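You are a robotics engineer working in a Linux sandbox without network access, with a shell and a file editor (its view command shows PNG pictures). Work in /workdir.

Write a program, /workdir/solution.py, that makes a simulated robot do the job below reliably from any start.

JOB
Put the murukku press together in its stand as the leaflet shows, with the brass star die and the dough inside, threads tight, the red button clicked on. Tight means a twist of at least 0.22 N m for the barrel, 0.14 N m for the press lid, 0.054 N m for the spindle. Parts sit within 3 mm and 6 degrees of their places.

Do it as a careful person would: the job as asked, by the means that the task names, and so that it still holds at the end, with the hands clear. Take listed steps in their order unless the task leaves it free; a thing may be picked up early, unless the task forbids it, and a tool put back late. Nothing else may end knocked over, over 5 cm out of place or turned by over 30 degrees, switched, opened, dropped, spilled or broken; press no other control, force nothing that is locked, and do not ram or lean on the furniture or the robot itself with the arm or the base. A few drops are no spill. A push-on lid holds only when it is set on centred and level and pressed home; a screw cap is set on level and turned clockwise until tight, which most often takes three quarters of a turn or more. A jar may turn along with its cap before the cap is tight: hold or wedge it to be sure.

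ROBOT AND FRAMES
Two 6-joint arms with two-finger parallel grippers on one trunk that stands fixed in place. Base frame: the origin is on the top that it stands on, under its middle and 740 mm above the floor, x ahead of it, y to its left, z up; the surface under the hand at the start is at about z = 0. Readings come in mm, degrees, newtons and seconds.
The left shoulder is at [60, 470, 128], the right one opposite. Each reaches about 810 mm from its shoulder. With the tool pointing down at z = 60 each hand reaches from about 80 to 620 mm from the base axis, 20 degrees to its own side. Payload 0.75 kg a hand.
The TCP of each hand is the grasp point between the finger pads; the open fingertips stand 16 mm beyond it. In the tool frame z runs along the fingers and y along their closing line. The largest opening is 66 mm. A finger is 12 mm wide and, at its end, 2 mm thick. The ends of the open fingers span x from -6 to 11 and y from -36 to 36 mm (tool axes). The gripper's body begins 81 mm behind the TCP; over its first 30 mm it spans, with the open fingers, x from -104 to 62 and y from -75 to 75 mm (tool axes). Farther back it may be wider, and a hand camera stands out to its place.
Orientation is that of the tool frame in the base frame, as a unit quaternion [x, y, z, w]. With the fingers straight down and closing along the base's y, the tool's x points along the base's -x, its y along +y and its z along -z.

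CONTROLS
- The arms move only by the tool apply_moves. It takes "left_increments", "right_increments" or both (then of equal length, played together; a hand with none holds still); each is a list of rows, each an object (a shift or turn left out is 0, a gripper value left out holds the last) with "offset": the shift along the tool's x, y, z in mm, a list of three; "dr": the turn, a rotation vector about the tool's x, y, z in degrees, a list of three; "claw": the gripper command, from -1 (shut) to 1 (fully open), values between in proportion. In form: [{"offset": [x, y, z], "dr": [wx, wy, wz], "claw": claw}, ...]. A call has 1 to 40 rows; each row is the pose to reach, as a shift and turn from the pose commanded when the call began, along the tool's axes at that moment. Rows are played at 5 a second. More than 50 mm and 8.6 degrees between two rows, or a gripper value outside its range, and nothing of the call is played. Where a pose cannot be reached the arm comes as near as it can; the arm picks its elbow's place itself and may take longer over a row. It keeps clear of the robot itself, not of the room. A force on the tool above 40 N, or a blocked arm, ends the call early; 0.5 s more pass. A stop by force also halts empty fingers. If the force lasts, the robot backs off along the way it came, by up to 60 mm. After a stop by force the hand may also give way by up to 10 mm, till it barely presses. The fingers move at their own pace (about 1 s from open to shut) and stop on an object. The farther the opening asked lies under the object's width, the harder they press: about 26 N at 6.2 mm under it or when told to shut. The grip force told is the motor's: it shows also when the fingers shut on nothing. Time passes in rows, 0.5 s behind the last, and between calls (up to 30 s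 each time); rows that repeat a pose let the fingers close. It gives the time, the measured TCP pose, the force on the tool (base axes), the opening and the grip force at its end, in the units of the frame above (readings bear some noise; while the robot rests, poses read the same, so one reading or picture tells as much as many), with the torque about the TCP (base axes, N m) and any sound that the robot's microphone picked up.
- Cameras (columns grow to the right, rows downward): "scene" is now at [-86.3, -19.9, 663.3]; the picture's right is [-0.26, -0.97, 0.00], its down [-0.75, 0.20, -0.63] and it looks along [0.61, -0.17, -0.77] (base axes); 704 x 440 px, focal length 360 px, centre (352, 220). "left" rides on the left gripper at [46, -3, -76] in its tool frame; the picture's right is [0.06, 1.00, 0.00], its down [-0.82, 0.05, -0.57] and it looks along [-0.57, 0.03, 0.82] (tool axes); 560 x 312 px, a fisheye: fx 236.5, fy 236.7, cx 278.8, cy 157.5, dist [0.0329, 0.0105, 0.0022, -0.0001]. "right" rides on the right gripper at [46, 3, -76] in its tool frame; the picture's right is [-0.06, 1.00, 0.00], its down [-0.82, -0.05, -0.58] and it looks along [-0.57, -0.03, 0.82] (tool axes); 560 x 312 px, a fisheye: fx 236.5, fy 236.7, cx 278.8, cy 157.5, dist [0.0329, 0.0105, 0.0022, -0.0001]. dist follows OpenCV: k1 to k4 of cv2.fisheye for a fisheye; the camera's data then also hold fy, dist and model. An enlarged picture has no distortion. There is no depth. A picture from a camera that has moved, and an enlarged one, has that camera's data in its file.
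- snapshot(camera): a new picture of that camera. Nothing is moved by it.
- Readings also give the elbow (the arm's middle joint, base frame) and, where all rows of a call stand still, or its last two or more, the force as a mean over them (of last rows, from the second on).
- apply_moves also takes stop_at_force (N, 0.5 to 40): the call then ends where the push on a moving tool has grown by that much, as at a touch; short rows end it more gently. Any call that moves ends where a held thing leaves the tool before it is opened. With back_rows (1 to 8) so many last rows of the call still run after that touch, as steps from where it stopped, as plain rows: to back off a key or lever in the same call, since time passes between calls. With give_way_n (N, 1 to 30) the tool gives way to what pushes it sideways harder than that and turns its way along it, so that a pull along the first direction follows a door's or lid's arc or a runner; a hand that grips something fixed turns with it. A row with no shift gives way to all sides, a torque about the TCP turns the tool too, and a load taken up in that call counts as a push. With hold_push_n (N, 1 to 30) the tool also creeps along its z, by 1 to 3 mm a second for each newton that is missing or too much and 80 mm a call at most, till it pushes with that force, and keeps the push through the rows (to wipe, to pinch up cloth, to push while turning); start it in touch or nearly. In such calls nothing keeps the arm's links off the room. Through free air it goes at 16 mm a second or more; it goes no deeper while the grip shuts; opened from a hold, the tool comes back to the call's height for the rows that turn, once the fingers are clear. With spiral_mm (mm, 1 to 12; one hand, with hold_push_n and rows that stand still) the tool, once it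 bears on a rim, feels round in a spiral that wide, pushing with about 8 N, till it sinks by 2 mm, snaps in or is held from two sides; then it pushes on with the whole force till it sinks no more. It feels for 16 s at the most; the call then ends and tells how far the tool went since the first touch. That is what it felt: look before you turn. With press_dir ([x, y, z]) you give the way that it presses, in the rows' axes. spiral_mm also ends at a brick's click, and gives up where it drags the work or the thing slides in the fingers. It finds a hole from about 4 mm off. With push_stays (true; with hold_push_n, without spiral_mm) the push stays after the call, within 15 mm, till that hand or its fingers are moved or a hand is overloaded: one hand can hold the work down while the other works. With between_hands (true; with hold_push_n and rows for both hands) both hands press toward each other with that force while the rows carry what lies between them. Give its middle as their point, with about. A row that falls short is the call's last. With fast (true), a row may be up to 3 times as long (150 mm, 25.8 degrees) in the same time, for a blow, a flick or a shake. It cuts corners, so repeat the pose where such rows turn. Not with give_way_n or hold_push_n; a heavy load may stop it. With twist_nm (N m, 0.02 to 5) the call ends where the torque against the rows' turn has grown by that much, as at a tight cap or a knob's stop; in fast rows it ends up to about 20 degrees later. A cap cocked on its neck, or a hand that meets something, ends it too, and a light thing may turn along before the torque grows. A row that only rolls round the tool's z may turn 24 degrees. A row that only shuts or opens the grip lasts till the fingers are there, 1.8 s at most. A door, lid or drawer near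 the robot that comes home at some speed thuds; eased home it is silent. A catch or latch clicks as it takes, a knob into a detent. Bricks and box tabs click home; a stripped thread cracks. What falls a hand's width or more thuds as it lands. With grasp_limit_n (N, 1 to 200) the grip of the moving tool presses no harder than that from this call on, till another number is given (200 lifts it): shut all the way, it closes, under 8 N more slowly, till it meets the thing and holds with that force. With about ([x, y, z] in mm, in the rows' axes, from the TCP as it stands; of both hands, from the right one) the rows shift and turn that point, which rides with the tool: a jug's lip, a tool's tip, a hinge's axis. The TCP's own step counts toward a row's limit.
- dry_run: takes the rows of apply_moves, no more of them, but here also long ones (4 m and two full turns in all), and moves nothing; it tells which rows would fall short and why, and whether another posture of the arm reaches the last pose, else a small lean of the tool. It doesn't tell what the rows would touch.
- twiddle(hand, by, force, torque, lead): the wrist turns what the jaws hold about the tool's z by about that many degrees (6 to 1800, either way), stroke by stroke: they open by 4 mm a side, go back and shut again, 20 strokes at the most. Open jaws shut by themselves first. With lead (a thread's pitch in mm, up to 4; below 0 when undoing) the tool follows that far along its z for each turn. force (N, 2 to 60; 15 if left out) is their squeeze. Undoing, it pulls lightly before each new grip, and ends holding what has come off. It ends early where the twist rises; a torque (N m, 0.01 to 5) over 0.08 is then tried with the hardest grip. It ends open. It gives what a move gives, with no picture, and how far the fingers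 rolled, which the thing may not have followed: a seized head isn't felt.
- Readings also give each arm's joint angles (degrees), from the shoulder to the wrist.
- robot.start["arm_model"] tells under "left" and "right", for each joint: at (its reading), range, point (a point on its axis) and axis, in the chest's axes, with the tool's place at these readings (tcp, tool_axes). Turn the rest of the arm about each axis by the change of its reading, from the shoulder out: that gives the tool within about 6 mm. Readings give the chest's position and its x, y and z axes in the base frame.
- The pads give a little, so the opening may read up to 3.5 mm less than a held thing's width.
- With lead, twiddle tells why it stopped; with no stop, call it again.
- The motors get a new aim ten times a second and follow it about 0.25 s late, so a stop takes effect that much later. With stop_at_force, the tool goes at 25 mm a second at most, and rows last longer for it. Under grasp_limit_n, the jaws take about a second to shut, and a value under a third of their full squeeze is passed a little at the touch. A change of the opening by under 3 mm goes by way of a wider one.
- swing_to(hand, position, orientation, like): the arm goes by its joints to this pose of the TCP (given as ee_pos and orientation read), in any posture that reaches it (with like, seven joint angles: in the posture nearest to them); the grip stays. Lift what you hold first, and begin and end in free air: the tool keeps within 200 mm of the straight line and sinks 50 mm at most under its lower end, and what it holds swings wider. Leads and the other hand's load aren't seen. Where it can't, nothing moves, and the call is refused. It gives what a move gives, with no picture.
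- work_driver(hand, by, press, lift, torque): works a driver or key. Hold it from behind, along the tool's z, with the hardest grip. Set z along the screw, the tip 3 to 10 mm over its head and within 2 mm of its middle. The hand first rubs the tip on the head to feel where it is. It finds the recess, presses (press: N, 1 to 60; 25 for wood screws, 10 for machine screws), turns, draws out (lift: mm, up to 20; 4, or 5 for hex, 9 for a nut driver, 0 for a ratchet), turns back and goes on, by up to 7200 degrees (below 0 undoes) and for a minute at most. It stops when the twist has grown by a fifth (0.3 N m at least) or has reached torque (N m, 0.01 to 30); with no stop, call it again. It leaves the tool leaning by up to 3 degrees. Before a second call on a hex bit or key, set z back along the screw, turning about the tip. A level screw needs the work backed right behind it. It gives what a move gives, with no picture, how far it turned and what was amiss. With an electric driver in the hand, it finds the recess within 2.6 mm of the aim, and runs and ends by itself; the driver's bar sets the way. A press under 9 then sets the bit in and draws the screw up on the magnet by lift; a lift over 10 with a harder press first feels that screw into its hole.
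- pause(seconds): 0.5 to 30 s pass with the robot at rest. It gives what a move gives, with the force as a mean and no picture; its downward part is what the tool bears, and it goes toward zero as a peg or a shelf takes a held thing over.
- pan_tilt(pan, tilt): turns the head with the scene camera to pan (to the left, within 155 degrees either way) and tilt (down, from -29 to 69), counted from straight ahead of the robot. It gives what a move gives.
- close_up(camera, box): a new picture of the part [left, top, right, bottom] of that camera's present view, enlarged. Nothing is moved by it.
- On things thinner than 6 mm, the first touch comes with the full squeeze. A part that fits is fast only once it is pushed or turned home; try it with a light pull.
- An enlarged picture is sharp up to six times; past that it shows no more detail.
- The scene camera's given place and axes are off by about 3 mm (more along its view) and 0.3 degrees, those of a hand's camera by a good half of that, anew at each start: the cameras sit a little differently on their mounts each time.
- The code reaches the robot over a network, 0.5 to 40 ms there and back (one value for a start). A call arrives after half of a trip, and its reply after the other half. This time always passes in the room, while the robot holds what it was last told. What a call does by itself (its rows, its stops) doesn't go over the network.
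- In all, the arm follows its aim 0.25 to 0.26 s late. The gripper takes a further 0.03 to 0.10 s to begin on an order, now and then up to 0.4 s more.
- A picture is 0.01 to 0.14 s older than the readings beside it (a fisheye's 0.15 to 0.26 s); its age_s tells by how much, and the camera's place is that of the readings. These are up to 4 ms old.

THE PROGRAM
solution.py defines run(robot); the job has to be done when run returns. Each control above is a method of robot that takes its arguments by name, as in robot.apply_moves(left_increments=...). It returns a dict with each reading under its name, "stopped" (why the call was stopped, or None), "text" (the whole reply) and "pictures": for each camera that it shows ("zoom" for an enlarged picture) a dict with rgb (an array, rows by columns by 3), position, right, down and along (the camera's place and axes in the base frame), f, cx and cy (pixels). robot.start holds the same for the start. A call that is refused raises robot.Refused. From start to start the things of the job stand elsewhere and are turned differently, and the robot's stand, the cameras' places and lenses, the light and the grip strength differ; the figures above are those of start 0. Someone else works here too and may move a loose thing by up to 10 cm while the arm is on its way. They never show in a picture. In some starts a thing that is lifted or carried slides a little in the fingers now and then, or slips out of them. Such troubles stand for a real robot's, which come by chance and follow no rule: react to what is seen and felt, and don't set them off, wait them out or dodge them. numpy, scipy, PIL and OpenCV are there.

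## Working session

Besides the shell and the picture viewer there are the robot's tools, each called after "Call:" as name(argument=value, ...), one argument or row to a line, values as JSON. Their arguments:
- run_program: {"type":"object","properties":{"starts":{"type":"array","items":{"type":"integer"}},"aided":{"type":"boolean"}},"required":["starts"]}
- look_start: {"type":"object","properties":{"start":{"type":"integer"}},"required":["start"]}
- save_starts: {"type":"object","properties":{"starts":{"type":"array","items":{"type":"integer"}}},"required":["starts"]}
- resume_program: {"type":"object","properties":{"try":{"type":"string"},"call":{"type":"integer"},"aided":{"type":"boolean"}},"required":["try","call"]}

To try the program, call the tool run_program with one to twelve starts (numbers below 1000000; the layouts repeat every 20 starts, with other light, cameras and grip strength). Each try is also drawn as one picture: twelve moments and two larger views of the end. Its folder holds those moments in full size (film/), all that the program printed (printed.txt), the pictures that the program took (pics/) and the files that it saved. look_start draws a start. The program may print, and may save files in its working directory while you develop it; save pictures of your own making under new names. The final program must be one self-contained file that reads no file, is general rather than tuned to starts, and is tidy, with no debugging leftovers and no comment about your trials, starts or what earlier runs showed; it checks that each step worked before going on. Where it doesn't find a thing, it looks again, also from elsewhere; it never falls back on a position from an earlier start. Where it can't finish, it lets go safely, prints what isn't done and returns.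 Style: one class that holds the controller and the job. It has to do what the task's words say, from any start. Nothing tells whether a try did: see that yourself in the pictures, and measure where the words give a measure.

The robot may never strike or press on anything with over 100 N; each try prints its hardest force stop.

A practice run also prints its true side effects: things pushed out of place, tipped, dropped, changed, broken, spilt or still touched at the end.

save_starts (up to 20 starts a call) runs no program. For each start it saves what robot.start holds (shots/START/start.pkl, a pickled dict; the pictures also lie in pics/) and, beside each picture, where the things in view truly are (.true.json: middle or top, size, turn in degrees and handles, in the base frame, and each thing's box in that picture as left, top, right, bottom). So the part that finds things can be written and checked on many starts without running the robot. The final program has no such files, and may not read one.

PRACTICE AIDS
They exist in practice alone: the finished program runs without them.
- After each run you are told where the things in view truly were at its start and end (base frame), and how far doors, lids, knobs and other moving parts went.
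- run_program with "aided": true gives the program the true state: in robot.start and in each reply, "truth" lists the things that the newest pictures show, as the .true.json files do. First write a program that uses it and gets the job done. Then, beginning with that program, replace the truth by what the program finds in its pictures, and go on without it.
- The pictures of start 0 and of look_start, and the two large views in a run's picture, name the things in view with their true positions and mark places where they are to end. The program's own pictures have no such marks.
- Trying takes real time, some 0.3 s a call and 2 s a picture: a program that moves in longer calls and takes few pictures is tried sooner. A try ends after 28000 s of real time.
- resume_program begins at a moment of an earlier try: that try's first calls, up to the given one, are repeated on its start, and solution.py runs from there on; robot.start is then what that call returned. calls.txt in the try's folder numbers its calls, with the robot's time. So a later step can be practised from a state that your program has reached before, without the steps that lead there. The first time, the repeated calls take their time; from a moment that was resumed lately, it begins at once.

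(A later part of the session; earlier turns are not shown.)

```bash
cd /workdir && cat runs/023_start28/log.txt | cut -c1-220
```

```text
c13 t18 v1 survey cpu 6 stand [396.6 30.8 12.0] tilt -0.0,0.0 yaw 31 T[395.0, 30.0] z[12.0, 40.0] y-90 t0 | cup [206. 209.  12.] | star die [425. 281.  24.] | barrel [332. 275.  12.] | dough [ 222. -199.   10.] | piston 
c18 t26 v3 PLAN cup direct 3.76 left [52. 37. 66.  1. 68. -7.] pitch 10
c44 t56 v10 took F[-0.3, 0.8, -6.3] Mz-0.05 w53.7 [202.3 211.7 43.8] tilt 0.5,-0.3 yaw 15  cup:T[202.0, 210.0] z[43.0, 67.0] y135 t1
c70 t86 v15 fed F[4.3, -4.4, 1.6] Mz-0.04 w53.7 [397.0 29.9 34.6] tilt -0.5,0.1 yaw 31  cup:T[395.0, 30.0] z[36.0, 61.0] y151 t1
c80 t96 v16 CHECK cup (array([ 0.1, -0.9, -0.8]), np.float64(0.1)) T[395.0, 30.0] z[30.0, 54.0] y150 t0
c80 t96 v16 PLAN star die direct 2.91 left [52. 37. 66.  1. 68. -7.] pitch 10
c92 t114 v19 took F[0.0, -0.2, -5.7] Mz0.03 w45.1 [425.0 282.8 55.9] tilt 0.0,-0.5 yaw 0  star die:T[423.0, 282.0] z[57.0, 61.0] y-90 t0
c106 t130 v22 CHECK star die (array([ 0.1, -0.8, -2.4]), np.float64(0.2)) T[394.0, 30.0] z[43.0, 46.0] y-123 t0
c106 t130 v22 PLAN barrel direct 1.93 left [53. 35. 54. -1. 81.  4.] pitch 10
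c132 t160 v29 took F[-0.6, -0.2, -7.5] Mz-0.04 w47.5 [328.4 276.7 44.8] tilt 0.8,-0.3 yaw 1  barrel:T[329.0, 276.0] z[43.0, 138.0] y-81 t0
c155 t184 v33 fed F[1.3, -3.1, 5.9] Mz-0.09 w47.3 [396.8 31.0 52.5] tilt 0.3,-0.0 yaw -9  barrel:T[396.0, 29.0] z[52.0, 148.0] y-88 t1
c161 t189 v34 CHECK barrel (array([-0.5,  0.4, -0.1]), np.float64(0.5)) T[395.0, 30.0] z[52.0, 147.0] y-88 t0
c175 t217 v37   stroke 290 False F[-7.6, 9.5, -7.9] Mz0.12 w46.9 [397.5 31.4 124.6] tilt 0.1,-0.6 yaw 168  barrel:T[394.0, 31.0] z[54.0, 150.0] y-22 t1
c186 t239 v39   stroke 579 False F[-2.7, 2.8, -4.6] Mz0.12 w47.4 [398.7 31.3 117.5] tilt 0.1,-0.0 yaw 168  barrel:T[395.0, 30.0] z[49.0, 145.0] y48 t0
c193 t256 v40   stroke 868 False F[1.1, -1.3, 0.2] Mz0.12 w47.5 [399.7 31.0 118.7] tilt 0.1,0.1 yaw 169  barrel:T[395.0, 30.0] z[48.0, 143.0] y120 t0
c255 t333 v42   stroke 1176 False F[-0.3, 0.7, -0.4] Mz0.11 w0.1 [406.5 35.5 118.9] tilt -0.4,-0.1 yaw 150  barrel:T[378.0, 40.0] z[44.0, 153.0] y-101 t18
c318 t410 v44   stroke 1466 False F[6.2, -10.1, 2.8] Mz0.07 w0.0 [388.3 19.5 116.2] tilt 0.2,0.8 yaw 166  barrel:T[414.0, 19.0] z[44.0, 154.0] y-103 t22
c381 t487 v46   stroke 1755 False F[4.3, -7.0, 3.7] Mz0.1 w0.1 [391.6 22.1 115.2] tilt 0.3,0.9 yaw 167  barrel:T[417.0, 17.0] z[43.0, 155.0] y-104 t25
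c444 t564 v48   stroke 2045 False F[-9.6, 10.7, -4.4] Mz0.07 w0.0 [389.4 23.1 119.3] tilt 0.8,0.8 yaw 166  barrel:T[414.0, 19.0] z[44.0, 154.0] y-104 t21
c464 t588 v50   stroke 2065 True F[-5.5, 5.6, -0.3] Mz0.49 w47.3 [395.8 27.2 114.9] tilt -0.0,0.5 yaw 78  barrel:T[395.0, 31.0] z[46.0, 141.0] y-107 t0
c470 t593 v51 CHECK barrel (array([-0.3,  0.5,  0.8]), np.float64(0.7)) T[395.0, 31.0] z[46.0, 141.0] y-107 t0
c470 t593 v51 PLAN dough direct 2.21 right [57. 30. 55. -3. 65.  7.] pitch 30
c500 t635 v58 took F[-0.1, 0.3, -5.2] Mz-0.06 w36.9 [218.5 -200.1 47.1] tilt 0.8,0.2 yaw -1  dough:T[217.0, -200.0] z[48.0, 108.0] y53 t0
c546 t684 v68 fed F[0.9, 0.7, 3.1] Mz0.08 w36.9 [397.5 33.6 99.2] tilt -2.1,-3.7 yaw 1  dough:T[393.0, 29.0] z[101.0, 161.0] y56 t1
c551 t688 v69 CHECK dough (array([-1.4,  1.3, -0.9]), np.float64(2.9)) T[393.0, 32.0] z[46.0, 106.0] y59 t0
c551 t688 v69 PLAN piston direct 3.19 right [55. 40. 41.  2. 79. -5.] pitch 20
c574 t716 v75 took F[-1.2, 0.6, -6.2] Mz-0.04 w15.3 [272.9 -324.6 45.0] tilt -0.3,-0.4 yaw 4  piston:T[270.0, -324.0] z[45.0, 77.0] y-148 t0
c596 t742 v79 fed F[11.0, 14.7, 2.0] Mz0.07 w15.3 [397.5 31.3 119.8] tilt -0.4,0.2 yaw 31  piston:T[395.0, 31.0] z[119.0, 152.0] y-121 t1
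c605 t751 v80 CHECK piston (array([ 0.7,  0.5, -0.3]), np.float64(0.3)) T[395.0, 30.0] z[106.0, 138.0] y-122 t0
c605 t751 v80 PLAN lid direct 3.62 right [55. 40. 41.  2. 79. -5.] pitch 20
c624 t776 v85 took F[0.2, -0.5, -7.3] Mz0.07 w21.2 [440.9 -390.8 43.2] tilt 0.4,-0.0 yaw -4  lid:T[438.0, -390.0] z[44.0, 72.0] y-40 t0
c681 t834 v96 fed F[3.0, 6.3, 8.2] Mz-0.03 w20.0 [396.6 30.9 136.9] tilt 0.5,0.1 yaw 41  lid:T[395.0, 31.0] z[137.0, 165.0] y-7 t0
c687 t840 v97 CHECK lid (array([0. , 0. , 0.4]), np.float64(0.2)) T[395.0, 31.0] z[137.0, 165.0] y-7 t0
c709 t889 v101   stroke 289 False F[-10.7, 15.2, -12.1] Mz0.11 w54.5 [396.5 32.9 139.2] tilt -0.0,-0.5 yaw 168  lid:T[393.0, 33.0] z[136.0, 165.0] y63 t1
c721 t909 v103   stroke 578 False F[2.5, -2.5, 0.5] Mz0.11 w55.6 [399.0 30.7 134.7] tilt 0.0,-0.0 yaw 168  lid:T[395.0, 31.0] z[134.0, 162.0] y130 t0
c742 t942 v106   stroke 868 False F[2.5, -5.0, 0.1] Mz0.11 w56.3 [399.4 30.7 133.5] tilt 0.4,0.0 yaw 168  lid:T[395.0, 31.0] z[132.0, 161.0] y-158 t0
c764 t978 v107   stroke 1151 True F[5.1, -6.7, 3.7] Mz0.37 w54.6 [398.1 31.0 133.3] tilt 0.3,0.2 yaw 173  lid:T[395.0, 31.0] z[131.0, 159.0] y-82 t0
c770 t983 v108 CHECK lid (array([-0.2, -0.5,  0.1]), np.float64(0.2)) T[395.0, 31.0] z[131.0, 159.0] y-82 t0
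c770 t983 v108 PLAN spindle direct 2.25 right [57. 31. 48. -3. 71.  6.] pitch 30
c793 t1019 v113 took F[-0.8, -0.4, -5.8] Mz-0.03 w20.9 [418.7 -221.5 45.1] tilt -0.2,-0.1 yaw 8  spindle:T[417.0, -221.0] z[44.0, 139.0] y-90 t1
c806 t1036 v115   bear 2 F[3.4, 5.5, 14.0] Mz-0.06 w20.9 [398.6 33.6 159.5] tilt -0.8,-1.2 yaw 53 
c808 t1037 v116 fed F[3.5, 5.1, 13.6] Mz-0.09 w20.9 [397.2 31.9 159.9] tilt 0.0,-0.2 yaw 53  spindle:T[396.0, 32.0] z[159.0, 253.0] y-48 t1
c810 t1041 v116   bear 2 F[-7.5, -10.6, 5.4] Mz0.09 w20.9 [398.4 32.1 159.9] tilt -0.3,-0.4 yaw 42 
c814 t1046 v117   bear 2 F[-4.2, -7.6, 6.5] Mz0.02 w20.9 [399.2 32.3 159.8] tilt -0.5,-0.3 yaw 32 
c818 t1051 v118   bear 2 F[-5.1, -7.4, 6.5] Mz0.07 w20.9 [402.1 34.4 160.0] tilt -0.6,-0.5 yaw 21 
c823 t1056 v119   bear 2 F[3.5, 6.7, 14.2] Mz0.04 w20.9 [404.4 37.2 160.3] tilt -1.2,-1.0 yaw 10 
c826 t1059 v120   bear -2 F[2.9, 5.0, -1.1] Mz-0.08 w20.9 [398.6 33.9 160.6] tilt 1.3,1.3 yaw 11 
c830 t1063 v121   bear 2 F[-0.3, -0.5, 7.3] Mz-0.15 w20.9 [399.4 33.1 160.3] tilt 1.3,2.7 yaw 12 
c831 t1064 v121   bear 0 F[-8.3, -12.9, 1.4] Mz-0.03 w20.9 [400.3 33.9 160.2] tilt 1.4,2.6 yaw 12 
c836 t1067 v122 CHECK spindle (array([-0.4, -0.4, -0.6]), np.float64(1.0)) T[395.0, 31.0] z[159.0, 253.0] y-84 t0
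c862 t1124 v126   stroke 290 False F[-7.3, 8.1, -6.6] Mz0.08 w16.0 [400.1 30.6 198.3] tilt -2.5,3.7 yaw 168  spindle:T[395.0, 32.0] z[156.0, 250.0] y-6 t0
c880 t1151 v129   stroke 579 False F[-11.0, 12.4, -7.0] Mz0.18 w16.2 [398.8 31.6 196.7] tilt -2.6,3.4 yaw 168  spindle:T[394.0, 33.0] z[152.0, 247.0] y69 t1
c891 t1177 v131   stroke 869 False F[8.3, -11.8, 3.0] Mz0.08 w15.8 [401.3 28.3 190.7] tilt -2.6,3.1 yaw 168  spindle:T[395.0, 30.0] z[149.0, 243.0] y141 t0
c900 t1202 v133   stroke 1159 False F[6.6, -9.6, 0.7] Mz0.08 w15.2 [399.3 30.8 186.1] tilt -1.7,2.6 yaw 169  spindle:T[395.0, 32.0] z[146.0, 240.0] y-141 t0
c915 t1233 v135   stroke 1432 True F[-6.5, 8.2, -0.9] Mz0.27 w15.6 [398.8 30.3 183.6] tilt -1.5,1.6 yaw -176  spindle:T[395.0, 31.0] z[143.0, 237.0] y-48 t0
c921 t1239 v136 CHECK spindle (array([-0.2,  0. ,  0.4]), np.float64(0.2)) T[395.0, 31.0] z[143.0, 237.0] y-48 t0
c921 t1239 v137 FLATS {'flats': (np.float64(0.9137055837563451), 197)} 12.5 T[395.0, 31.0] z[143.0, 237.0] y-48 t0
c921 t1239 v137 PLAN crank direct 3.84 right [ 53.  35.  37.  10.  80. -19.] pitch 30
c944 t1278 v142 took F[0.1, -0.1, -4.8] Mz0.04 w21.7 [543.4 -121.7 32.0] tilt 1.1,0.6 yaw 105  crank:T[533.0, -90.0] z[32.0, 80.0] y104 t2
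c959 t1294 v145 fed F[9.5, 13.2, 5.3] Mz-0.09 w21.7 [396.4 31.6 229.7] tilt 0.2,0.1 yaw 73  crank:T[405.0, 63.0] z[230.0, 278.0] y73 t1
c977 t1317 v147   bear 2 F[-7.6, -10.4, -1.7] Mz-0.05 w21.7 [396.9 32.4 227.2] tilt -0.1,-0.6 yaw 74 
c987 t1333 v149   bear 2 F[0.9, 1.3, 4.5] Mz-0.02 w21.7 [395.7 29.9 225.6] tilt -0.1,-0.3 yaw 73 
c992 t1338 v150   bear 3 F[-4.4, -7.0, -0.5] Mz0.07 w21.7 [396.8 31.6 214.8] tilt -0.1,0.2 yaw 72 
c995 t1341 v151   bear 0 F[-7.6, -11.0, -4.4] Mz0.07 w21.7 [396.6 30.7 215.2] tilt -0.0,0.7 yaw 72 
c1002 t1346 v152 CHECK crank (array([0.3, 0.9, 1.7]), np.float64(6.4)) T[406.0, 64.0] z[207.0, 264.0] y72 t7
c1002 t1346 v152 PLAN button direct 2.24 left [53. 19. 63. -2. 68.  4.] pitch 30
c1030 t1390 v159 took F[-1.3, -0.1, -5.4] Mz0.02 w17.0 [365.2 -129.6 33.5] tilt 1.2,-2.2 yaw -0  button:T[364.0, -129.0] z[33.0, 50.0] y-58 t1
c1045 t1408 v161   bear 2 F[0.6, -0.1, 3.6] Mz-0.13 w17.0 [396.5 31.0 231.6] tilt -0.1,0.3 yaw 21 
c1047 t1409 v162 fed F[0.7, -1.3, 2.9] Mz-0.09 w17.0 [396.1 31.4 231.3] tilt -0.0,-0.2 yaw 20  button:T[395.0, 31.0] z[230.0, 247.0] y-37 t1
c1048 t1412 v162   bear 3 F[-0.8, 0.0, 5.8] Mz0.07 w17.0 [395.7 31.2 228.1] tilt 0.2,-0.3 yaw 21 heard: snap
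c1049 t1413 v162   bear 0 F[0.1, -1.8, 7.5] Mz0.09 w17.0 [395.8 31.2 227.9] tilt 0.2,-0.2 yaw 20 
c1055 t1417 v163 CHECK button (array([-0.2,  0.4,  0.3]), np.float64(1.5)) T[395.0, 31.0] z[227.0, 243.0] y-37 t0
c1055 t1417 v163 recover [(None, 32.0), (None, 65.7)]
The press is put together.
c1058 t1428 v163 END cpu 169
```

```bash
cd /workdir && sed -n '/^v13[2-8]/,+1p' runs/023_start33/looks.txt | cut -c1-220; python3 - <<'E'
import re
t=open('/workdir/runs/023_start33/replies.txt').read()
parts=re.split(r'\n(?=\d+ (?:apply_moves|pause|pan_tilt))',t)
for p in parts:
    n=int(p.split()[0])
    if 674<=n<=700:
        L=p.split('\n')
        print(L[0][:150]); print('    ',[l for l in L[1:] if l.startswith(('right_ee','right_wrist','right_gripper_w','heard','stopped'))])
E
```

```text
v132 c671 r spindle dH [-1.  -0.  -0.1] 0.2d spindle:0.94/290 button:0.97/199 rest 0.82 held [346.2 33.9 256.5] tilt -0.2,1.2 yaw 100 T[345.0, 32.0] z[256.0, 272.0] y-164 t1 calm1:0.2
   aim
v133 c675 r spindle dH [-0.5 -0.5  0.1] 0.5d spindle:0.99/219 button:1.00/148 rest 0.88 held [345.5 31.6 242.2] tilt -0.6,-0.1 yaw 101 T[345.0, 30.0] z[241.0, 258.0] y-164 t2 calm1:0.1
    miss 1.1 1.2
v134 c679 r spindle dH [0.  0.  0.1] 0.1d spindle:0.99/162 button:1.00/161 rest 0.98 held [344.3 29.3 229.0] tilt 2.0,1.3 yaw 100 T[345.0, 30.0] z[227.0, 243.0] y-165 t1 calm1:0.1
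    miss 3.6 1.9
v135 c687 r spindle dH [-0.7  0.1 -0.3] 0.3d spindle:0.99/218 button:1.00/150 rest 0.85 held [347.1 34.9 240.5] tilt -1.7,-1.2 yaw 100 T[346.0, 33.0] z[239.0, 256.0] y-164 t3 calm1:0.1
    miss 2.8 -0.5
v136 c692 r spindle dH [-0.5 -0.2  0.1] 0.2d spindle:0.99/208 button:1.00/151 rest 0.87 held [346.7 31.5 241.1] tilt -0.6,-0.3 yaw 100 T[346.0, 30.0] z[240.0, 257.0] y-164 t2 calm1:0.4
    miss 0.6 0.1
v137 c696 r spindle dH [ 0.2 -0.3  0.3] 0.4d spindle:0.99/153 button:1.00/150 rest 0.98 held [345.9 31.3 229.4] tilt 0.2,0.5 yaw 100 T[345.0, 30.0] z[228.0, 244.0] y-164 t1 calm1:0.2
    miss 1.0 2.3
v138 c701 r button dH [-0.4  0.1 -0.4] 0.6d button:0.99/300 rest 0.80 [346.1 31.4 229.3] tilt 1.5,-1.1 yaw 100 T[345.0, 30.0] z[228.0, 245.0] y-164 t2 calm1:0.5
674 pause {'seconds': 0.5} time: 993.9
     ['right_ee_pos: [338.2, 31.6, 267.4]', 'right_wrist_force: [6.6, 11.3, 3.7]', 'right_gripper_width: 16.8']
676 apply_moves {'right_increments': 4} time: 996.1
     ['right_ee_pos: [338.5, 32.0, 256.3]', 'right_wrist_force: [0.6, 2.7, 2.7]', 'right_gripper_width: 16.8']
677 apply_moves {'right_increments': 3} time: 997.2
     ['right_ee_pos: [338.9, 31.4, 253.0]', 'right_wrist_force: [0.0, 1.5, 5.8]', 'right_gripper_width: 16.8', 'heard: snap']
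678 pause {'seconds': 0.5} time: 998.2
     ['right_ee_pos: [338.9, 31.5, 253.0]', 'right_wrist_force: [1.3, 1.6, 5.5]', 'right_gripper_width: 16.8']
680 apply_moves {'right_increments': 2} time: 1000.1
     ['right_ee_pos: [340.5, 31.8, 266.1]', 'right_wrist_force: [3.2, 5.6, -1.0]', 'right_gripper_width: 16.8', 'heard: pop']
681 apply_moves {'right_increments': 1} time: 1000.8
     ['right_ee_pos: [341.2, 31.1, 265.9]', 'right_wrist_force: [-5.1, -8.3, -4.2]', 'right_gripper_width: 16.8']
682 apply_moves {'right_increments': 1} time: 1001.5
     ['right_ee_pos: [339.7, 32.4, 264.8]', 'right_wrist_force: [-5.2, -10.1, -4.4]', 'right_gripper_width: 16.8']
683 apply_moves {'right_increments': 1} time: 1002.3
     ['right_ee_pos: [339.2, 34.9, 265.6]', 'right_wrist_force: [-5.0, -6.2, -2.8]', 'right_gripper_width: 16.8']
684 apply_moves {'right_increments': 1} time: 1003.0
     ['right_ee_pos: [339.2, 33.4, 265.2]', 'right_wrist_force: [0.7, 2.2, -1.9]', 'right_gripper_width: 16.8']
685 apply_moves {'right_increments': 1} time: 1003.7
     ['right_ee_pos: [340.0, 34.5, 265.7]', 'right_wrist_force: [5.9, 12.0, 4.2]', 'right_gripper_width: 16.8']
686 pause {'seconds': 0.5} time: 1004.8
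     ['right_ee_pos: [340.0, 34.4, 265.7]', 'right_wrist_force: [5.2, 10.8, 3.5]', 'right_gripper_width: 16.8']
688 apply_moves {'right_increments': 2} time: 1006.7
     ['right_ee_pos: [338.9, 33.0, 266.8]', 'right_wrist_force: [-5.3, -9.8, -4.4]', 'right_gripper_width: 16.8']
689 apply_moves {'right_increments': 1} time: 1007.4
     ['right_ee_pos: [339.6, 33.7, 265.8]', 'right_wrist_force: [5.8, 11.7, 4.4]', 'right_gripper_width: 16.8']
690 apply_moves {'right_increments': 1} time: 1008.1
     ['right_ee_pos: [339.9, 31.7, 266.1]', 'right_wrist_force: [6.6, 11.6, 4.4]', 'right_gripper_width: 16.8']
691 pause {'seconds': 0.5} time: 1009.2
     ['right_ee_pos: [339.8, 31.4, 266.3]', 'right_wrist_force: [7.1, 11.6, 4.6]', 'right_gripper_width: 16.8']
693 apply_moves {'right_increments': 4} time: 1011.9
     ['right_ee_pos: [339.5, 32.1, 258.6]', 'right_wrist_force: [-1.2, -0.1, 3.4]', 'right_gripper_width: 16.8']
694 apply_moves {'right_increments': 3} time: 1013.0
     ['right_ee_pos: [339.3, 32.1, 254.3]', 'right_wrist_force: [0.0, 0.9, 3.6]', 'right_gripper_width: 16.8']
695 pause {'seconds': 0.5} time: 1014.0
     ['right_ee_pos: [339.3, 32.1, 254.1]', 'right_wrist_force: [0.7, 0.6, 3.8]', 'right_gripper_width: 16.8']
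697 apply_moves {'right_increments': 1} time: 1016.1
     ['right_ee_pos: [339.8, 31.3, 251.3]', 'right_wrist_force: [-1.3, -4.1, 0.1]', 'right_gripper_width: 32.0']
698 apply_moves {'right_increments': 4} time: 1017.4
     ['right_ee_pos: [327.2, 9.2, 292.6]', 'right_wrist_force: [0.9, 0.3, -4.2]', 'right_gripper_width: 32.0']
699 pause {'seconds': 0.5} time: 1018.4
     ['right_ee_pos: [327.1, 9.2, 293.1]', 'right_wrist_force: [1.7, 0.9, -4.3]', 'right_gripper_width: 32.0']
```

```bash
cd /workdir && sed -n '/^v0*\(3[5-9]\|4[0-9]\|5[01]\) /p' runs/023_start28/looks.txt | cut -c1-220; python3 - <<'E'
import re
t=open('/workdir/runs/023_start28/replies.txt').read()
parts=re.split(r'\n(?=\d+ (?:apply_moves|pause|pan_tilt))',t)
for p in parts:
    n=int(p.split()[0])
    if 186<=n<=215:
        L=p.split('\n')
        print(L[0][:190]); print('    ',[l[5:] for l in L[1:] if l.startswith(('left_ee','left_wrist','left_gripper_w','heard','stopped','left_torque','left_joint'))])
E
```

```text
v35 c165 l barrel dH [0.1 0.2 0.7] 0.4d barrel:0.94/1114 rest 0.79 [396.6 30.8 52.0] tilt -0.0,0.0 yaw 31 T[395.0, 30.0] z[52.0, 147.0] y-88 t0 calm1:0.1
v36 c169 l barrel dH [0.7 0.1 0.2] 0.6d barrel:0.98/840 rest 0.79 [396.6 30.8 52.0] tilt -0.0,0.0 yaw 31 T[395.0, 30.0] z[52.0, 147.0] y-88 t0 calm2:0.6
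v37 c173 l barrel dH [-0.1 -0.6  0.3] 0.3d barrel:0.98/788 rest 0.84 [396.6 30.8 52.0] tilt -0.0,0.0 yaw 31 T[395.0, 30.0] z[52.0, 147.0] y-88 t0 calm1:0.3
v38 c179 l barrel dH [ 1.  -0.2  0.7] 0.9d barrel:0.98/803 rest 0.82 [396.6 30.8 50.4] tilt -0.0,0.0 yaw 31 T[395.0, 30.0] z[50.0, 145.0] y-21 t0 calm1:0.1
v39 c184 l barrel dH [ 0.3 -0.2 -0.3] 0.3d barrel:0.98/789 rest 0.79 [396.6 30.8 50.4] tilt -0.0,0.0 yaw 31 T[395.0, 30.0] z[50.0, 145.0] y-21 t0 calm1:0.1
v40 c191 l barrel dH [ 0.8 -0.2  0.6] 0.8d barrel:0.99/793 rest 0.80 [396.6 30.8 48.8] tilt -0.0,0.0 yaw 31 T[395.0, 30.0] z[49.0, 144.0] y48 t0 calm2:0.9
v41 c198 l barrel dH [ 0.4 -0.3  0.1] 0.3d barrel:0.99/814 rest 0.88 [396.6 30.8 47.2] tilt -0.0,0.0 yaw 31 T[395.0, 30.0] z[47.0, 142.0] y120 t0 calm2:0.9
v42 c204 l barrel dH [ 0.4 -0.2  0.1] 0.6d barrel:0.97/783 rest 0.88 [396.6 30.8 47.2] tilt -0.0,0.0 yaw 31 T[395.0, 30.0] z[47.0, 142.0] y120 t0 calm1:0.2
v43 c259 l barrel dH [ 0.7 -0.1 -0.3] 0.2d barrel:1.00/735 rest 0.85 [396.6 30.8 46.0] tilt -0.0,0.0 yaw 31 T[395.0, 30.0] z[46.0, 141.0] y-100 t0 calm1:0.1
v44 c266 l barrel dH [0.2 0.2 0.3] 0.2d barrel:0.99/761 rest 0.88 [396.6 30.8 46.0] tilt -0.0,0.0 yaw 31 T[395.0, 30.0] z[46.0, 141.0] y-100 t0 calm2:0.6
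v45 c323 l barrel dH [ 1.  -0.8  0.9] 0.3d barrel:0.97/788 rest 0.82 [396.6 30.8 46.0] tilt -0.0,0.0 yaw 31 T[395.0, 30.0] z[46.0, 141.0] y-100 t0 calm2:1.4
v46 c329 l barrel dH [ 0.3 -0.6 -0.7] 0.3d barrel:0.98/803 rest 0.89 [396.6 30.8 46.0] tilt -0.0,0.0 yaw 31 T[395.0, 30.0] z[46.0, 141.0] y-100 t0 calm1:0.2
v47 c386 l barrel dH [ 0.1 -1.4  0.5] 0.4d barrel:0.97/775 rest 0.84 [396.6 30.8 46.0] tilt -0.0,0.0 yaw 31 T[395.0, 31.0] z[46.0, 141.0] y-102 t0 calm2:0.8
v48 c392 l barrel dH [ 0.5  0.  -0.4] 0.1d barrel:0.98/795 rest 0.88 [396.6 30.8 46.0] tilt -0.0,0.0 yaw 31 T[395.0, 31.0] z[46.0, 141.0] y-102 t0 calm2:2.5
v49 c448 l barrel dH [ 0.4 -1.   0.4] 0.3d barrel:0.98/810 rest 0.83 [396.6 30.8 46.0] tilt -0.0,0.0 yaw 31 T[395.0, 31.0] z[46.0, 141.0] y-102 t0 calm1:0.2
v50 c454 l barrel dH [-0.  -0.1 -0.2] 0.1d barrel:0.98/790 rest 0.90 [396.6 30.8 46.0] tilt -0.0,0.0 yaw 31 T[395.0, 31.0] z[46.0, 141.0] y-102 t0 calm1:0.2
v51 c470 l barrel dH [ 0.1 -0.1  1.4] 0.3d barrel:0.94/1061 rest 0.81 [395.9 31.8 46.9] tilt 0.4,-0.6 yaw 31 T[395.0, 31.0] z[46.0, 141.0] y-107 t0 calm1:0.4
186 apply_moves {'left_increments': 37, 'twist_nm': 0.12} time: 239.2
     ['ee_pos: [393.1, 27.0, 128.2]', 'wrist_force: [-2.7, 2.8, -4.6]', 'torque: [0.0, 0.04, 0.12]', 'gripper_width: 47.4', 'joint angles: [53.3, 44.2, 0.0, 40.8, -0.6, 94.0, -139.8]']
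187 apply_moves {'left_increments': 1} time: 240.2
     ['ee_pos: [393.2, 26.8, 128.4]', 'wrist_force: [0.8, -1.3, -2.0]', 'torque: [0.05, 0.07, 0.11]', 'gripper_width: 64.5', 'joint angles: [53.3, 44.2, 0.0, 40.7, -0.6, 93.9, -139.9]']
188 apply_moves {'left_increments': 13} time: 243.3
     ['ee_pos: [392.9, 27.0, 128.6]', 'wrist_force: [0.4, 0.5, -2.1]', 'torque: [-0.02, -0.12, -0.08]', 'gripper_width: 64.5', 'joint angles: [53.3, 44.2, 0.0, 40.8, -0.5, 94.0, 148.7]']
189 pause {'seconds': 0.5} time: 244.3
     ['ee_pos: [392.6, 27.2, 129.2]', 'wrist_force: [-6.0, 7.0, -4.2]', 'torque: [-0.09, -0.11, -0.1]', 'gripper_width: 64.5', 'joint angles: [53.3, 44.1, 0.0, 40.7, -0.5, 94.2, 149.0]']
190 pause {'seconds': 0.5} time: 245.3
     ['ee_pos: [392.7, 27.1, 129.5]', 'wrist_force: [-4.8, 6.1, -4.2]', 'torque: [-0.06, -0.11, -0.1]', 'gripper_width: 64.5', 'joint angles: [53.3, 44.1, 0.0, 40.7, -0.5, 94.2, 149.0]']
192 apply_moves {'left_increments': 1, 'grasp_limit_n': 200} time: 247.6
     ['ee_pos: [393.6, 26.2, 129.8]', 'wrist_force: [-4.5, 6.9, -0.4]', 'torque: [-0.17, -0.19, -0.06]', 'gripper_width: 47.5', 'joint angles: [53.3, 44.1, 0.0, 40.6, -0.5, 93.9, 149.3]']
193 apply_moves {'left_increments': 37, 'twist_nm': 0.12} time: 256.4
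     ['ee_pos: [394.2, 26.7, 129.2]', 'wrist_force: [1.1, -1.3, 0.2]', 'torque: [-0.11, -0.06, 0.12]', 'gripper_width: 47.5', 'joint angles: [53.2, 44.3, 0.0, 40.3, -0.5, 94.1, -139.1]']
194 apply_moves {'left_increments': 1} time: 257.3
     ['ee_pos: [394.7, 26.0, 128.0]', 'wrist_force: [10.3, -14.6, 3.1]', 'torque: [0.04, 0.06, 0.08]', 'gripper_width: 63.6', 'joint angles: [53.2, 44.3, 0.0, 40.6, -0.5, 93.7, -139.2]']
195 apply_moves {'left_increments': 13} time: 260.4
     ['ee_pos: [394.2, 26.9, 131.5]', 'wrist_force: [-4.6, 7.8, -3.9]', 'torque: [-0.08, 0.0, -0.07]', 'gripper_width: 63.6', 'joint angles: [53.2, 44.3, 0.0, 40.0, -0.6, 94.5, 148.9]']
196 pause {'seconds': 0.5} time: 261.4
     ['ee_pos: [394.5, 26.6, 132.3]', 'wrist_force: [3.6, -4.2, 1.4]', 'torque: [0.02, 0.1, -0.08]', 'gripper_width: 63.6', 'joint angles: [53.2, 44.3, 0.0, 39.9, -0.6, 94.4, 149.3]']
197 pause {'seconds': 0.5} time: 262.4
     ['ee_pos: [394.4, 26.5, 132.3]', 'wrist_force: [3.2, -3.3, 1.2]', 'torque: [0.08, 0.11, -0.1]', 'gripper_width: 63.6', 'joint angles: [53.2, 44.3, 0.0, 39.9, -0.6, 94.4, 149.4]']
199 apply_moves {'left_increments': 1} time: 263.9
     ['ee_pos: [394.2, 25.9, 122.4]', 'wrist_force: [3.0, -2.8, 2.2]', 'torque: [0.08, -0.02, -0.07]', 'gripper_width: 63.6', 'joint angles: [53.2, 44.5, 0.0, 41.3, -0.5, 93.0, 150.1]']
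200 apply_moves {'left_increments': 1} time: 264.6
     ['ee_pos: [392.7, 27.3, 121.5]', 'wrist_force: [-9.5, 12.3, -3.6]', 'torque: [-0.03, -0.05, 0.01]', 'gripper_width: 63.6', 'joint angles: [53.2, 45.2, 0.0, 40.1, -0.4, 94.6, 150.1]']
201 apply_moves {'left_increments': 1} time: 265.5
     ['ee_pos: [394.8, 26.1, 121.5]', 'wrist_force: [9.6, -13.5, 2.0]', 'torque: [0.06, 0.06, 0.07]', 'gripper_width: 63.6', 'joint angles: [53.2, 45.3, 0.0, 40.1, -0.7, 94.0, 150.1]']
202 apply_moves {'left_increments': 1} time: 266.2
     ['ee_pos: [394.1, 25.8, 123.9]', 'wrist_force: [11.2, -15.1, 3.0]', 'torque: [0.09, -0.03, 0.1]', 'gripper_width: 63.6', 'joint angles: [53.2, 44.4, 0.0, 41.2, -0.5, 93.2, 149.6]']
203 pause {'seconds': 0.5} time: 267.2
     ['ee_pos: [393.9, 25.8, 123.9]', 'wrist_force: [7.0, -9.9, -0.3]', 'torque: [-0.03, -0.07, 0.09]', 'gripper_width: 63.6', 'joint angles: [53.2, 44.4, 0.0, 41.3, -0.5, 93.1, 149.5]']
205 apply_moves {'left_increments': 1, 'grasp_limit_n': 200} time: 269.6
     ['ee_pos: [393.4, 26.4, 124.2]', 'wrist_force: [1.0, -0.8, 0.3]', 'torque: [-0.1, -0.06, 0.07]', 'gripper_width: 47.9', 'joint angles: [53.2, 44.3, 0.0, 41.3, -0.3, 93.3, 149.5]']
206 apply_moves {'left_increments': 37, 'twist_nm': 0.12} time: 276.4
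     ['ee_pos: [394.3, 27.2, 126.5]', 'wrist_force: [0.3, -1.1, -1.7]', 'torque: [0.02, 0.04, -0.11]', 'gripper_width: 47.1', 'joint angles: [53.2, 44.4, 0.0, 40.8, -0.7, 93.9, -83.5]', 'ed in row 31 (left hand): the torque grew by the amount asked; the commanded pose is now the measured one']
207 apply_moves {'left_increments': 3} time: 277.5
     ['ee_pos: [394.8, 27.1, 125.0]', 'wrist_force: [8.9, -12.0, 7.0]', 'torque: [0.28, 0.13, 0.21]', 'gripper_width: 47.1', 'joint angles: [53.2, 44.3, 0.0, 41.1, -0.7, 93.5, -83.4]']
208 apply_moves {'left_increments': 3} time: 278.6
     ['ee_pos: [394.9, 27.3, 125.1]', 'wrist_force: [1.0, -2.2, -1.0]', 'torque: [-0.16, -0.03, 0.17]', 'gripper_width: 47.1', 'joint angles: [53.2, 44.3, 0.0, 41.1, -0.8, 93.5, -84.3]']
209 apply_moves {'left_increments': 3} time: 279.8
     ['ee_pos: [394.9, 27.3, 125.1]', 'wrist_force: [5.1, -7.0, 2.5]', 'torque: [0.16, 0.06, 0.2]', 'gripper_width: 47.1', 'joint angles: [53.2, 44.3, 0.0, 41.1, -0.8, 93.5, -85.0]']
210 apply_moves {'left_increments': 3} time: 280.9
     ['ee_pos: [394.7, 27.3, 125.1]', 'wrist_force: [1.2, -1.8, 0.7]', 'torque: [0.11, -0.01, 0.15]', 'gripper_width: 47.1', 'joint angles: [53.2, 44.5, 0.0, 40.8, -0.8, 93.9, -86.1]']
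211 apply_moves {'left_increments': 3} time: 282.0
     ['ee_pos: [394.7, 27.2, 125.1]', 'wrist_force: [6.0, -9.6, 4.0]', 'torque: [0.24, 0.12, 0.25]', 'gripper_width: 47.1', 'joint angles: [53.2, 44.5, 0.0, 40.8, -0.7, 93.8, -86.5]']
212 apply_moves {'left_increments': 3} time: 283.1
     ['ee_pos: [394.9, 27.1, 125.1]', 'wrist_force: [6.4, -10.9, 4.3]', 'torque: [0.22, 0.11, 0.45]', 'gripper_width: 47.1', 'joint angles: [53.2, 44.5, 0.0, 40.8, -0.7, 93.8, -87.3]']
213 apply_moves {'left_increments': 3} time: 284.3
     ['ee_pos: [395.0, 27.1, 125.0]', 'wrist_force: [9.4, -11.7, 6.9]', 'torque: [0.18, 0.04, 0.42]', 'gripper_width: 47.1', 'joint angles: [53.2, 44.4, 0.0, 41.0, -0.7, 93.5, -87.8]']
214 apply_moves {'left_increments': 3} time: 285.4
     ['ee_pos: [395.1, 27.4, 125.1]', 'wrist_force: [-1.8, 2.5, -3.0]', 'torque: [-0.15, -0.04, 0.43]', 'gripper_width: 47.1', 'joint angles: [53.2, 44.4, 0.0, 41.1, -0.8, 93.5, -88.6]']
215 apply_moves {'left_increments': 3} time: 286.5
     ['ee_pos: [395.1, 27.7, 125.2]', 'wrist_force: [8.7, -12.6, 7.2]', 'torque: [0.21, 0.08, 0.38]', 'gripper_width: 47.3', 'joint angles: [53.1, 44.1, 0.0, 41.5, -0.8, 93.1, -89.6]']
```

```bash
cd /workdir && cat > dev/calls.py <<'E'
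import re,sys
run,hand,a,b=sys.argv[1],sys.argv[2],int(sys.argv[3]),int(sys.argv[4])
t=open(f'/workdir/runs/{run}/replies.txt').read()
parts=re.split(r'\n(?=\d+ (?:apply_moves|pause|pan_tilt))',t)
for p in parts:
    n=int(p.split()[0])
    if a<=n<=b:
        L=p.split('\n');g=lambda k:next((l.split(': ',1)[1] for l in L if l.startswith(hand+'_'+k)),'')
        head=re.sub(r"apply_moves |'|_increments|time: ",'',L[0])
        print(head[:70],g('ee_pos'),'F',g('wrist_force'),'M',g('torque'),'w',g('gripper_width'),g('grip_force'),'j6',g('joint angles').split(',')[-1][:-1],[l[:40] for l in L if l.startswith(('heard','stop'))] or '')
E
python3 dev/calls.py 023_start28 left 215 275; python3 dev/calls.py 023_start28 left 452 465
```

```text
215 {left: 3} 286.5 [395.1, 27.7, 125.2] F [8.7, -12.6, 7.2] M [0.21, 0.08, 0.38] w 47.3 20.1 j6  -89.6 
216 {left: 3} 287.6 [395.2, 28.0, 125.4] F [-4.8, 5.2, -3.0] M [-0.04, -0.16, 0.36] w 47.3 19.9 j6  -90.3 
217 {left: 3} 288.7 [395.8, 27.9, 125.4] F [9.6, -12.3, 5.9] M [0.16, 0.08, 0.37] w 47.4 20.1 j6  -91.3 
218 {left: 3} 289.9 [395.8, 28.4, 125.5] F [-5.8, 7.6, -6.6] M [-0.31, -0.25, 0.3] w 47.4 19.6 j6  -92.2 
219 {left: 3} 291.0 [395.9, 28.6, 125.6] F [-8.3, 10.5, -7.3] M [-0.22, -0.25, 0.33] w 47.4 19.7 j6  -92.9 
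220 {left: 3} 292.1 [396.2, 29.1, 125.9] F [-9.4, 12.8, -7.1] M [-0.24, -0.27, 0.1] w 46.9 19.0 j6  -94.1 
221 {left: 3} 293.2 [396.7, 28.9, 125.5] F [7.2, -5.8, 3.1] M [0.11, 0.18, 0.11] w 46.9 18.5 j6  -94.8 
222 {left: 3} 294.3 [397.2, 29.0, 125.3] F [8.8, -10.2, 4.4] M [0.18, -0.01, 0.17] w 46.6 19.0 j6  -95.8 
223 {left: 3} 295.5 [397.7, 28.9, 125.5] F [7.2, -9.4, 3.0] M [0.11, 0.08, 0.1] w 46.4 18.2 j6  -96.5 
224 {left: 3} 296.6 [397.1, 29.9, 126.2] F [-9.0, 12.6, -7.2] M [-0.27, -0.28, 0.15] w 46.5 18.1 j6  -97.3 
225 {left: 3} 297.7 [397.4, 29.6, 126.1] F [6.3, -6.0, 1.4] M [0.12, 0.13, 0.11] w 46.5 18.1 j6  -98.0 
226 {left: 3} 298.8 [397.6, 29.7, 126.1] F [0.1, 2.8, -2.0] M [0.01, -0.15, 0.21] w 46.3 18.1 j6  -98.7 
227 {left: 3} 299.9 [398.4, 29.7, 125.6] F [-3.6, 5.6, -3.7] M [-0.31, -0.23, 0.14] w 46.3 18.2 j6  -99.4 
228 {left: 3} 301.1 [398.7, 29.8, 125.7] F [8.6, -10.6, 2.9] M [0.17, -0.02, 0.25] w 46.1 17.5 j6  -100.4 
229 {left: 3} 302.2 [398.3, 30.3, 126.4] F [-7.9, 12.3, -7.5] M [-0.29, -0.26, 0.14] w 46.1 17.5 j6  -101.0 
230 {left: 3} 303.3 [398.8, 29.6, 125.9] F [9.9, -10.6, 2.7] M [0.06, 0.07, 0.3] w 46.0 17.4 j6  -101.9 
231 {left: 5, twist_nm: 0.12} 306.1 [401.7, 31.4, 127.6] F [1.5, -0.6, 0.9] M [0.03, 0.1, -0.08] w 0.1 17.0 j6  -140.1 ['stopped in row 5 (left hand): the held t']
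232 {left: 3} 307.2 [401.6, 32.8, 127.5] F [-5.0, 8.1, -3.2] M [-0.12, 0.01, 0.1] w 0.1 16.8 j6  -140.3 
233 {left: 3} 308.3 [402.1, 32.5, 127.6] F [-0.9, 2.2, -1.0] M [0.05, -0.01, 0.09] w 0.1 16.8 j6  -141.0 
234 {left: 3} 309.4 [403.2, 31.7, 127.4] F [8.8, -10.7, 4.8] M [0.12, 0.08, 0.07] w 0.1 16.4 j6  -141.6 
235 {left: 3} 310.6 [401.8, 32.8, 127.5] F [-5.0, 5.9, -4.6] M [-0.06, -0.1, 0.1] w 0.1 16.8 j6  -142.8 
236 {left: 3} 311.7 [401.9, 32.7, 127.6] F [-5.5, 7.0, -2.6] M [-0.01, -0.01, 0.08] w 0.1 16.8 j6  -143.4 
237 {left: 3} 312.8 [402.4, 32.4, 127.6] F [2.4, -3.0, 0.7] M [0.13, 0.08, 0.1] w 0.1 17.3 j6  -144.2 
238 {left: 3} 313.9 [402.9, 31.9, 127.4] F [0.0, -0.1, -1.2] M [-0.02, -0.11, 0.15] w 0.1 16.8 j6  -144.9 
239 {left: 3} 315.0 [402.8, 31.5, 128.1] F [5.4, -8.2, 4.3] M [0.11, 0.08, 0.08] w 0.1 16.0 j6  -145.7 
240 {left: 3} 316.2 [402.9, 31.5, 128.1] F [5.3, -6.7, 3.2] M [0.0, 0.1, 0.09] w 0.1 16.2 j6  -146.8 
241 {left: 3} 317.3 [403.1, 32.0, 127.0] F [8.3, -10.2, 3.2] M [0.0, 0.13, 0.1] w 0.1 16.6 j6  -147.2 
242 {left: 3} 318.4 [403.1, 32.1, 126.9] F [8.3, -10.1, 4.1] M [0.0, 0.13, 0.1] w 0.1 16.3 j6  -148.3 
243 {left: 3} 319.5 [403.0, 31.5, 129.4] F [6.6, -8.6, 5.3] M [0.08, 0.06, 0.02] w 0.1 16.8 j6  -149.2 
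244 {left: 3} 320.6 [402.5, 31.6, 129.1] F [0.2, -1.8, 0.6] M [-0.04, -0.08, 0.08] w 0.1 16.7 j6  -149.8 
245 {left: 3} 321.8 [403.0, 31.2, 129.0] F [6.5, -8.0, 3.7] M [0.03, 0.13, 0.13] w 0.1 16.9 j6  -150.4 
246 {left: 3} 322.9 [401.9, 31.7, 129.1] F [-4.8, 6.1, -2.2] M [-0.05, -0.08, 0.11] w 0.1 16.0 j6  -151.6 
247 {left: 3} 324.0 [402.1, 31.6, 129.1] F [1.4, -2.0, 2.4] M [0.07, 0.12, 0.11] w 0.1 16.5 j6  -152.2 
248 {left: 3} 325.1 [402.2, 31.7, 129.1] F [-0.4, 0.9, 1.9] M [0.04, 0.1, 0.08] w 0.1 16.3 j6  -153.1 
249 {left: 3} 326.3 [402.3, 31.7, 129.1] F [0.1, -0.4, 0.6] M [0.03, 0.1, 0.1] w 0.1 16.0 j6  -153.6 
250 {left: 3} 327.4 [402.3, 31.8, 129.1] F [-2.8, 5.0, -2.7] M [-0.12, -0.01, 0.12] w 0.1 16.9 j6  -154.6 
251 {left: 3} 328.5 [402.4, 31.7, 129.1] F [4.7, -6.6, 3.3] M [0.07, 0.13, 0.12] w 0.1 16.2 j6  -155.1 
252 {left: 3} 329.6 [402.4, 31.6, 129.0] F [4.2, -6.0, 3.5] M [0.06, 0.1, 0.11] w 0.1 16.4 j6  -156.3 
253 {left: 3} 330.7 [402.4, 31.6, 129.0] F [4.1, -5.7, 2.0] M [0.02, 0.13, 0.15] w 0.1 16.3 j6  -156.9 
254 {left: 3} 331.9 [401.0, 32.9, 129.4] F [-9.5, 12.9, -4.6] M [-0.07, -0.08, 0.11] w 0.1 16.5 j6  -158.0 
255 {left: 3} 333.0 [401.5, 32.1, 129.6] F [-0.3, 0.7, -0.4] M [0.07, -0.01, 0.11] w 0.1 16.5 j6  -158.8 
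256 {left: 1} 334.5 [403.5, 32.2, 129.3] F [5.9, -6.1, 3.4] M [0.12, 0.0, -0.01] w 64.2 0.2 j6  -159.0 
257 {left: 13} 337.6 [400.5, 30.8, 128.8] F [-3.5, 5.2, -0.6] M [-0.01, -0.1, -0.05] w 64.2 0.1 j6  149.1 
258 pause {seconds: 0.5} 338.6 [400.5, 30.9, 128.9] F [-4.3, 6.0, -2.2] M [-0.04, -0.1, -0.11] w 64.2 0.0 j6  149.4 
260 {left: 2} 340.4 [395.7, 27.7, 119.9] F [-5.3, 8.3, -1.0] M [-0.04, -0.12, -0.12] w 64.2 0.1 j6  150.6 
261 {left: 1} 341.1 [394.0, 27.0, 119.8] F [-0.7, 1.6, -4.3] M [-0.05, -0.1, -0.02] w 64.2 0.2 j6  150.7 
262 {left: 1} 342.0 [393.4, 26.6, 121.5] F [-0.3, 1.1, -4.2] M [-0.07, 0.02, 0.08] w 64.2 0.0 j6  150.4 
263 {left: 1} 342.7 [393.8, 25.0, 126.8] F [3.3, -4.2, -1.4] M [-0.02, 0.11, 0.08] w 64.2 0.1 j6  150.2 
264 pause {seconds: 0.5} 343.7 [394.2, 24.7, 127.0] F [4.2, -5.6, -0.6] M [0.03, 0.12, 0.08] w 64.2 0.0 j6  150.1 
265 pause {seconds: 0.5} 344.7 [394.1, 24.7, 127.3] F [4.5, -5.8, -1.1] M [0.07, 0.12, 0.07] w 64.2 0.0 j6  150.1 
267 {left: 1, grasp_limit_n: 200} 347.2 [393.7, 24.3, 127.4] F [4.7, -6.4, 0.4] M [0.02, 0.04, 0.07] w 47.4 21.2 j6  150.1 
268 {left: 37, twist_nm: 0.12} 348.4 [393.3, 23.4, 127.8] F [1.4, -1.9, 1.2] M [0.06, 0.07, -0.16] w 47.3 20.6 j6  138.3 ['stopped in row 3 (left hand): the torque']
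269 {left: 3} 349.5 [393.3, 23.4, 127.8] F [9.2, -13.0, 6.0] M [0.18, 0.17, 0.02] w 47.3 20.8 j6  138.3 
270 {left: 3} 350.6 [393.5, 23.3, 127.8] F [8.6, -11.0, 6.8] M [0.22, 0.15, 0.23] w 47.3 21.2 j6  137.8 
271 {left: 3} 351.7 [393.3, 23.9, 127.8] F [-5.0, 7.4, 0.1] M [-0.17, -0.13, 0.09] w 47.3 20.5 j6  136.5 
272 {left: 3} 352.8 [393.4, 23.8, 127.8] F [2.9, -4.0, 2.1] M [0.18, 0.11, 0.19] w 47.3 20.5 j6  136.0 
273 {left: 3} 354.0 [393.5, 23.6, 127.8] F [8.9, -13.0, 6.8] M [0.23, 0.15, 0.23] w 47.3 20.6 j6  135.5 
274 {left: 3} 355.1 [393.2, 23.5, 127.8] F [-5.9, 7.4, 0.1] M [-0.22, -0.07, 0.2] w 47.3 20.7 j6  134.6 
275 {left: 3} 356.2 [393.2, 23.6, 127.8] F [-5.2, 6.0, 0.9] M [-0.21, -0.1, 0.42] w 47.0 20.7 j6  134.5 
452 {left: 1} 573.8 [393.7, 26.2, 124.7] F [4.9, -8.4, -0.6] M [-0.06, -0.08, 0.08] w 64.1 0.1 j6  150.0 
453 pause {seconds: 0.5} 574.9 [393.8, 26.3, 124.9] F [5.1, -7.2, -0.4] M [-0.08, -0.05, 0.11] w 64.1 0.0 j6  150.0 
455 {left: 1, grasp_limit_n: 200} 577.4 [393.8, 26.5, 125.5] F [6.4, -11.2, -0.2] M [0.05, 0.04, 0.1] w 47.7 20.9 j6  149.9 
456 {left: 37, twist_nm: 0.12} 578.7 [393.8, 25.9, 125.3] F [8.1, -10.8, 4.9] M [0.11, -0.02, -0.18] w 47.0 19.5 j6  135.2 ['stopped in row 3 (left hand): the torque']
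457 {left: 3} 579.8 [393.8, 26.2, 125.3] F [-5.2, 7.2, -0.2] M [-0.21, -0.14, -0.03] w 47.0 19.7 j6  135.2 
458 {left: 3} 580.9 [393.8, 26.6, 125.5] F [-9.7, 12.6, -0.1] M [-0.19, -0.17, 0.25] w 47.0 19.9 j6  134.9 
459 {left: 3} 582.1 [393.8, 26.4, 125.5] F [2.1, -3.3, 1.8] M [0.16, 0.03, 0.48] w 47.0 19.3 j6  134.3 
460 {left: 3} 583.2 [393.8, 26.0, 125.3] F [-4.2, 5.2, 0.7] M [-0.13, -0.07, 0.48] w 47.0 19.6 j6  133.5 
461 {left: 3} 584.3 [393.8, 26.2, 125.3] F [-4.6, 5.4, -0.6] M [-0.2, -0.07, 0.45] w 47.2 19.8 j6  133.0 
462 {left: 3} 585.4 [393.8, 26.5, 125.3] F [-5.3, 4.6, -0.5] M [-0.21, -0.08, 0.48] w 47.3 20.3 j6  131.9 
463 {left: 3} 586.5 [393.7, 26.3, 125.3] F [-6.7, 6.8, -0.4] M [-0.21, -0.09, 0.47] w 47.3 20.3 j6  131.0 
464 {left: 3} 587.7 [393.7, 26.3, 125.4] F [-5.5, 5.6, -0.3] M [-0.24, -0.08, 0.49] w 47.3 20.5 j6  130.5 
465 {left: 1} 588.6 [393.5, 26.7, 125.5] F [2.4, -3.0, 2.1] M [0.1, 0.01, 0.1] w 64.4 0.1 j6  129.7 
```

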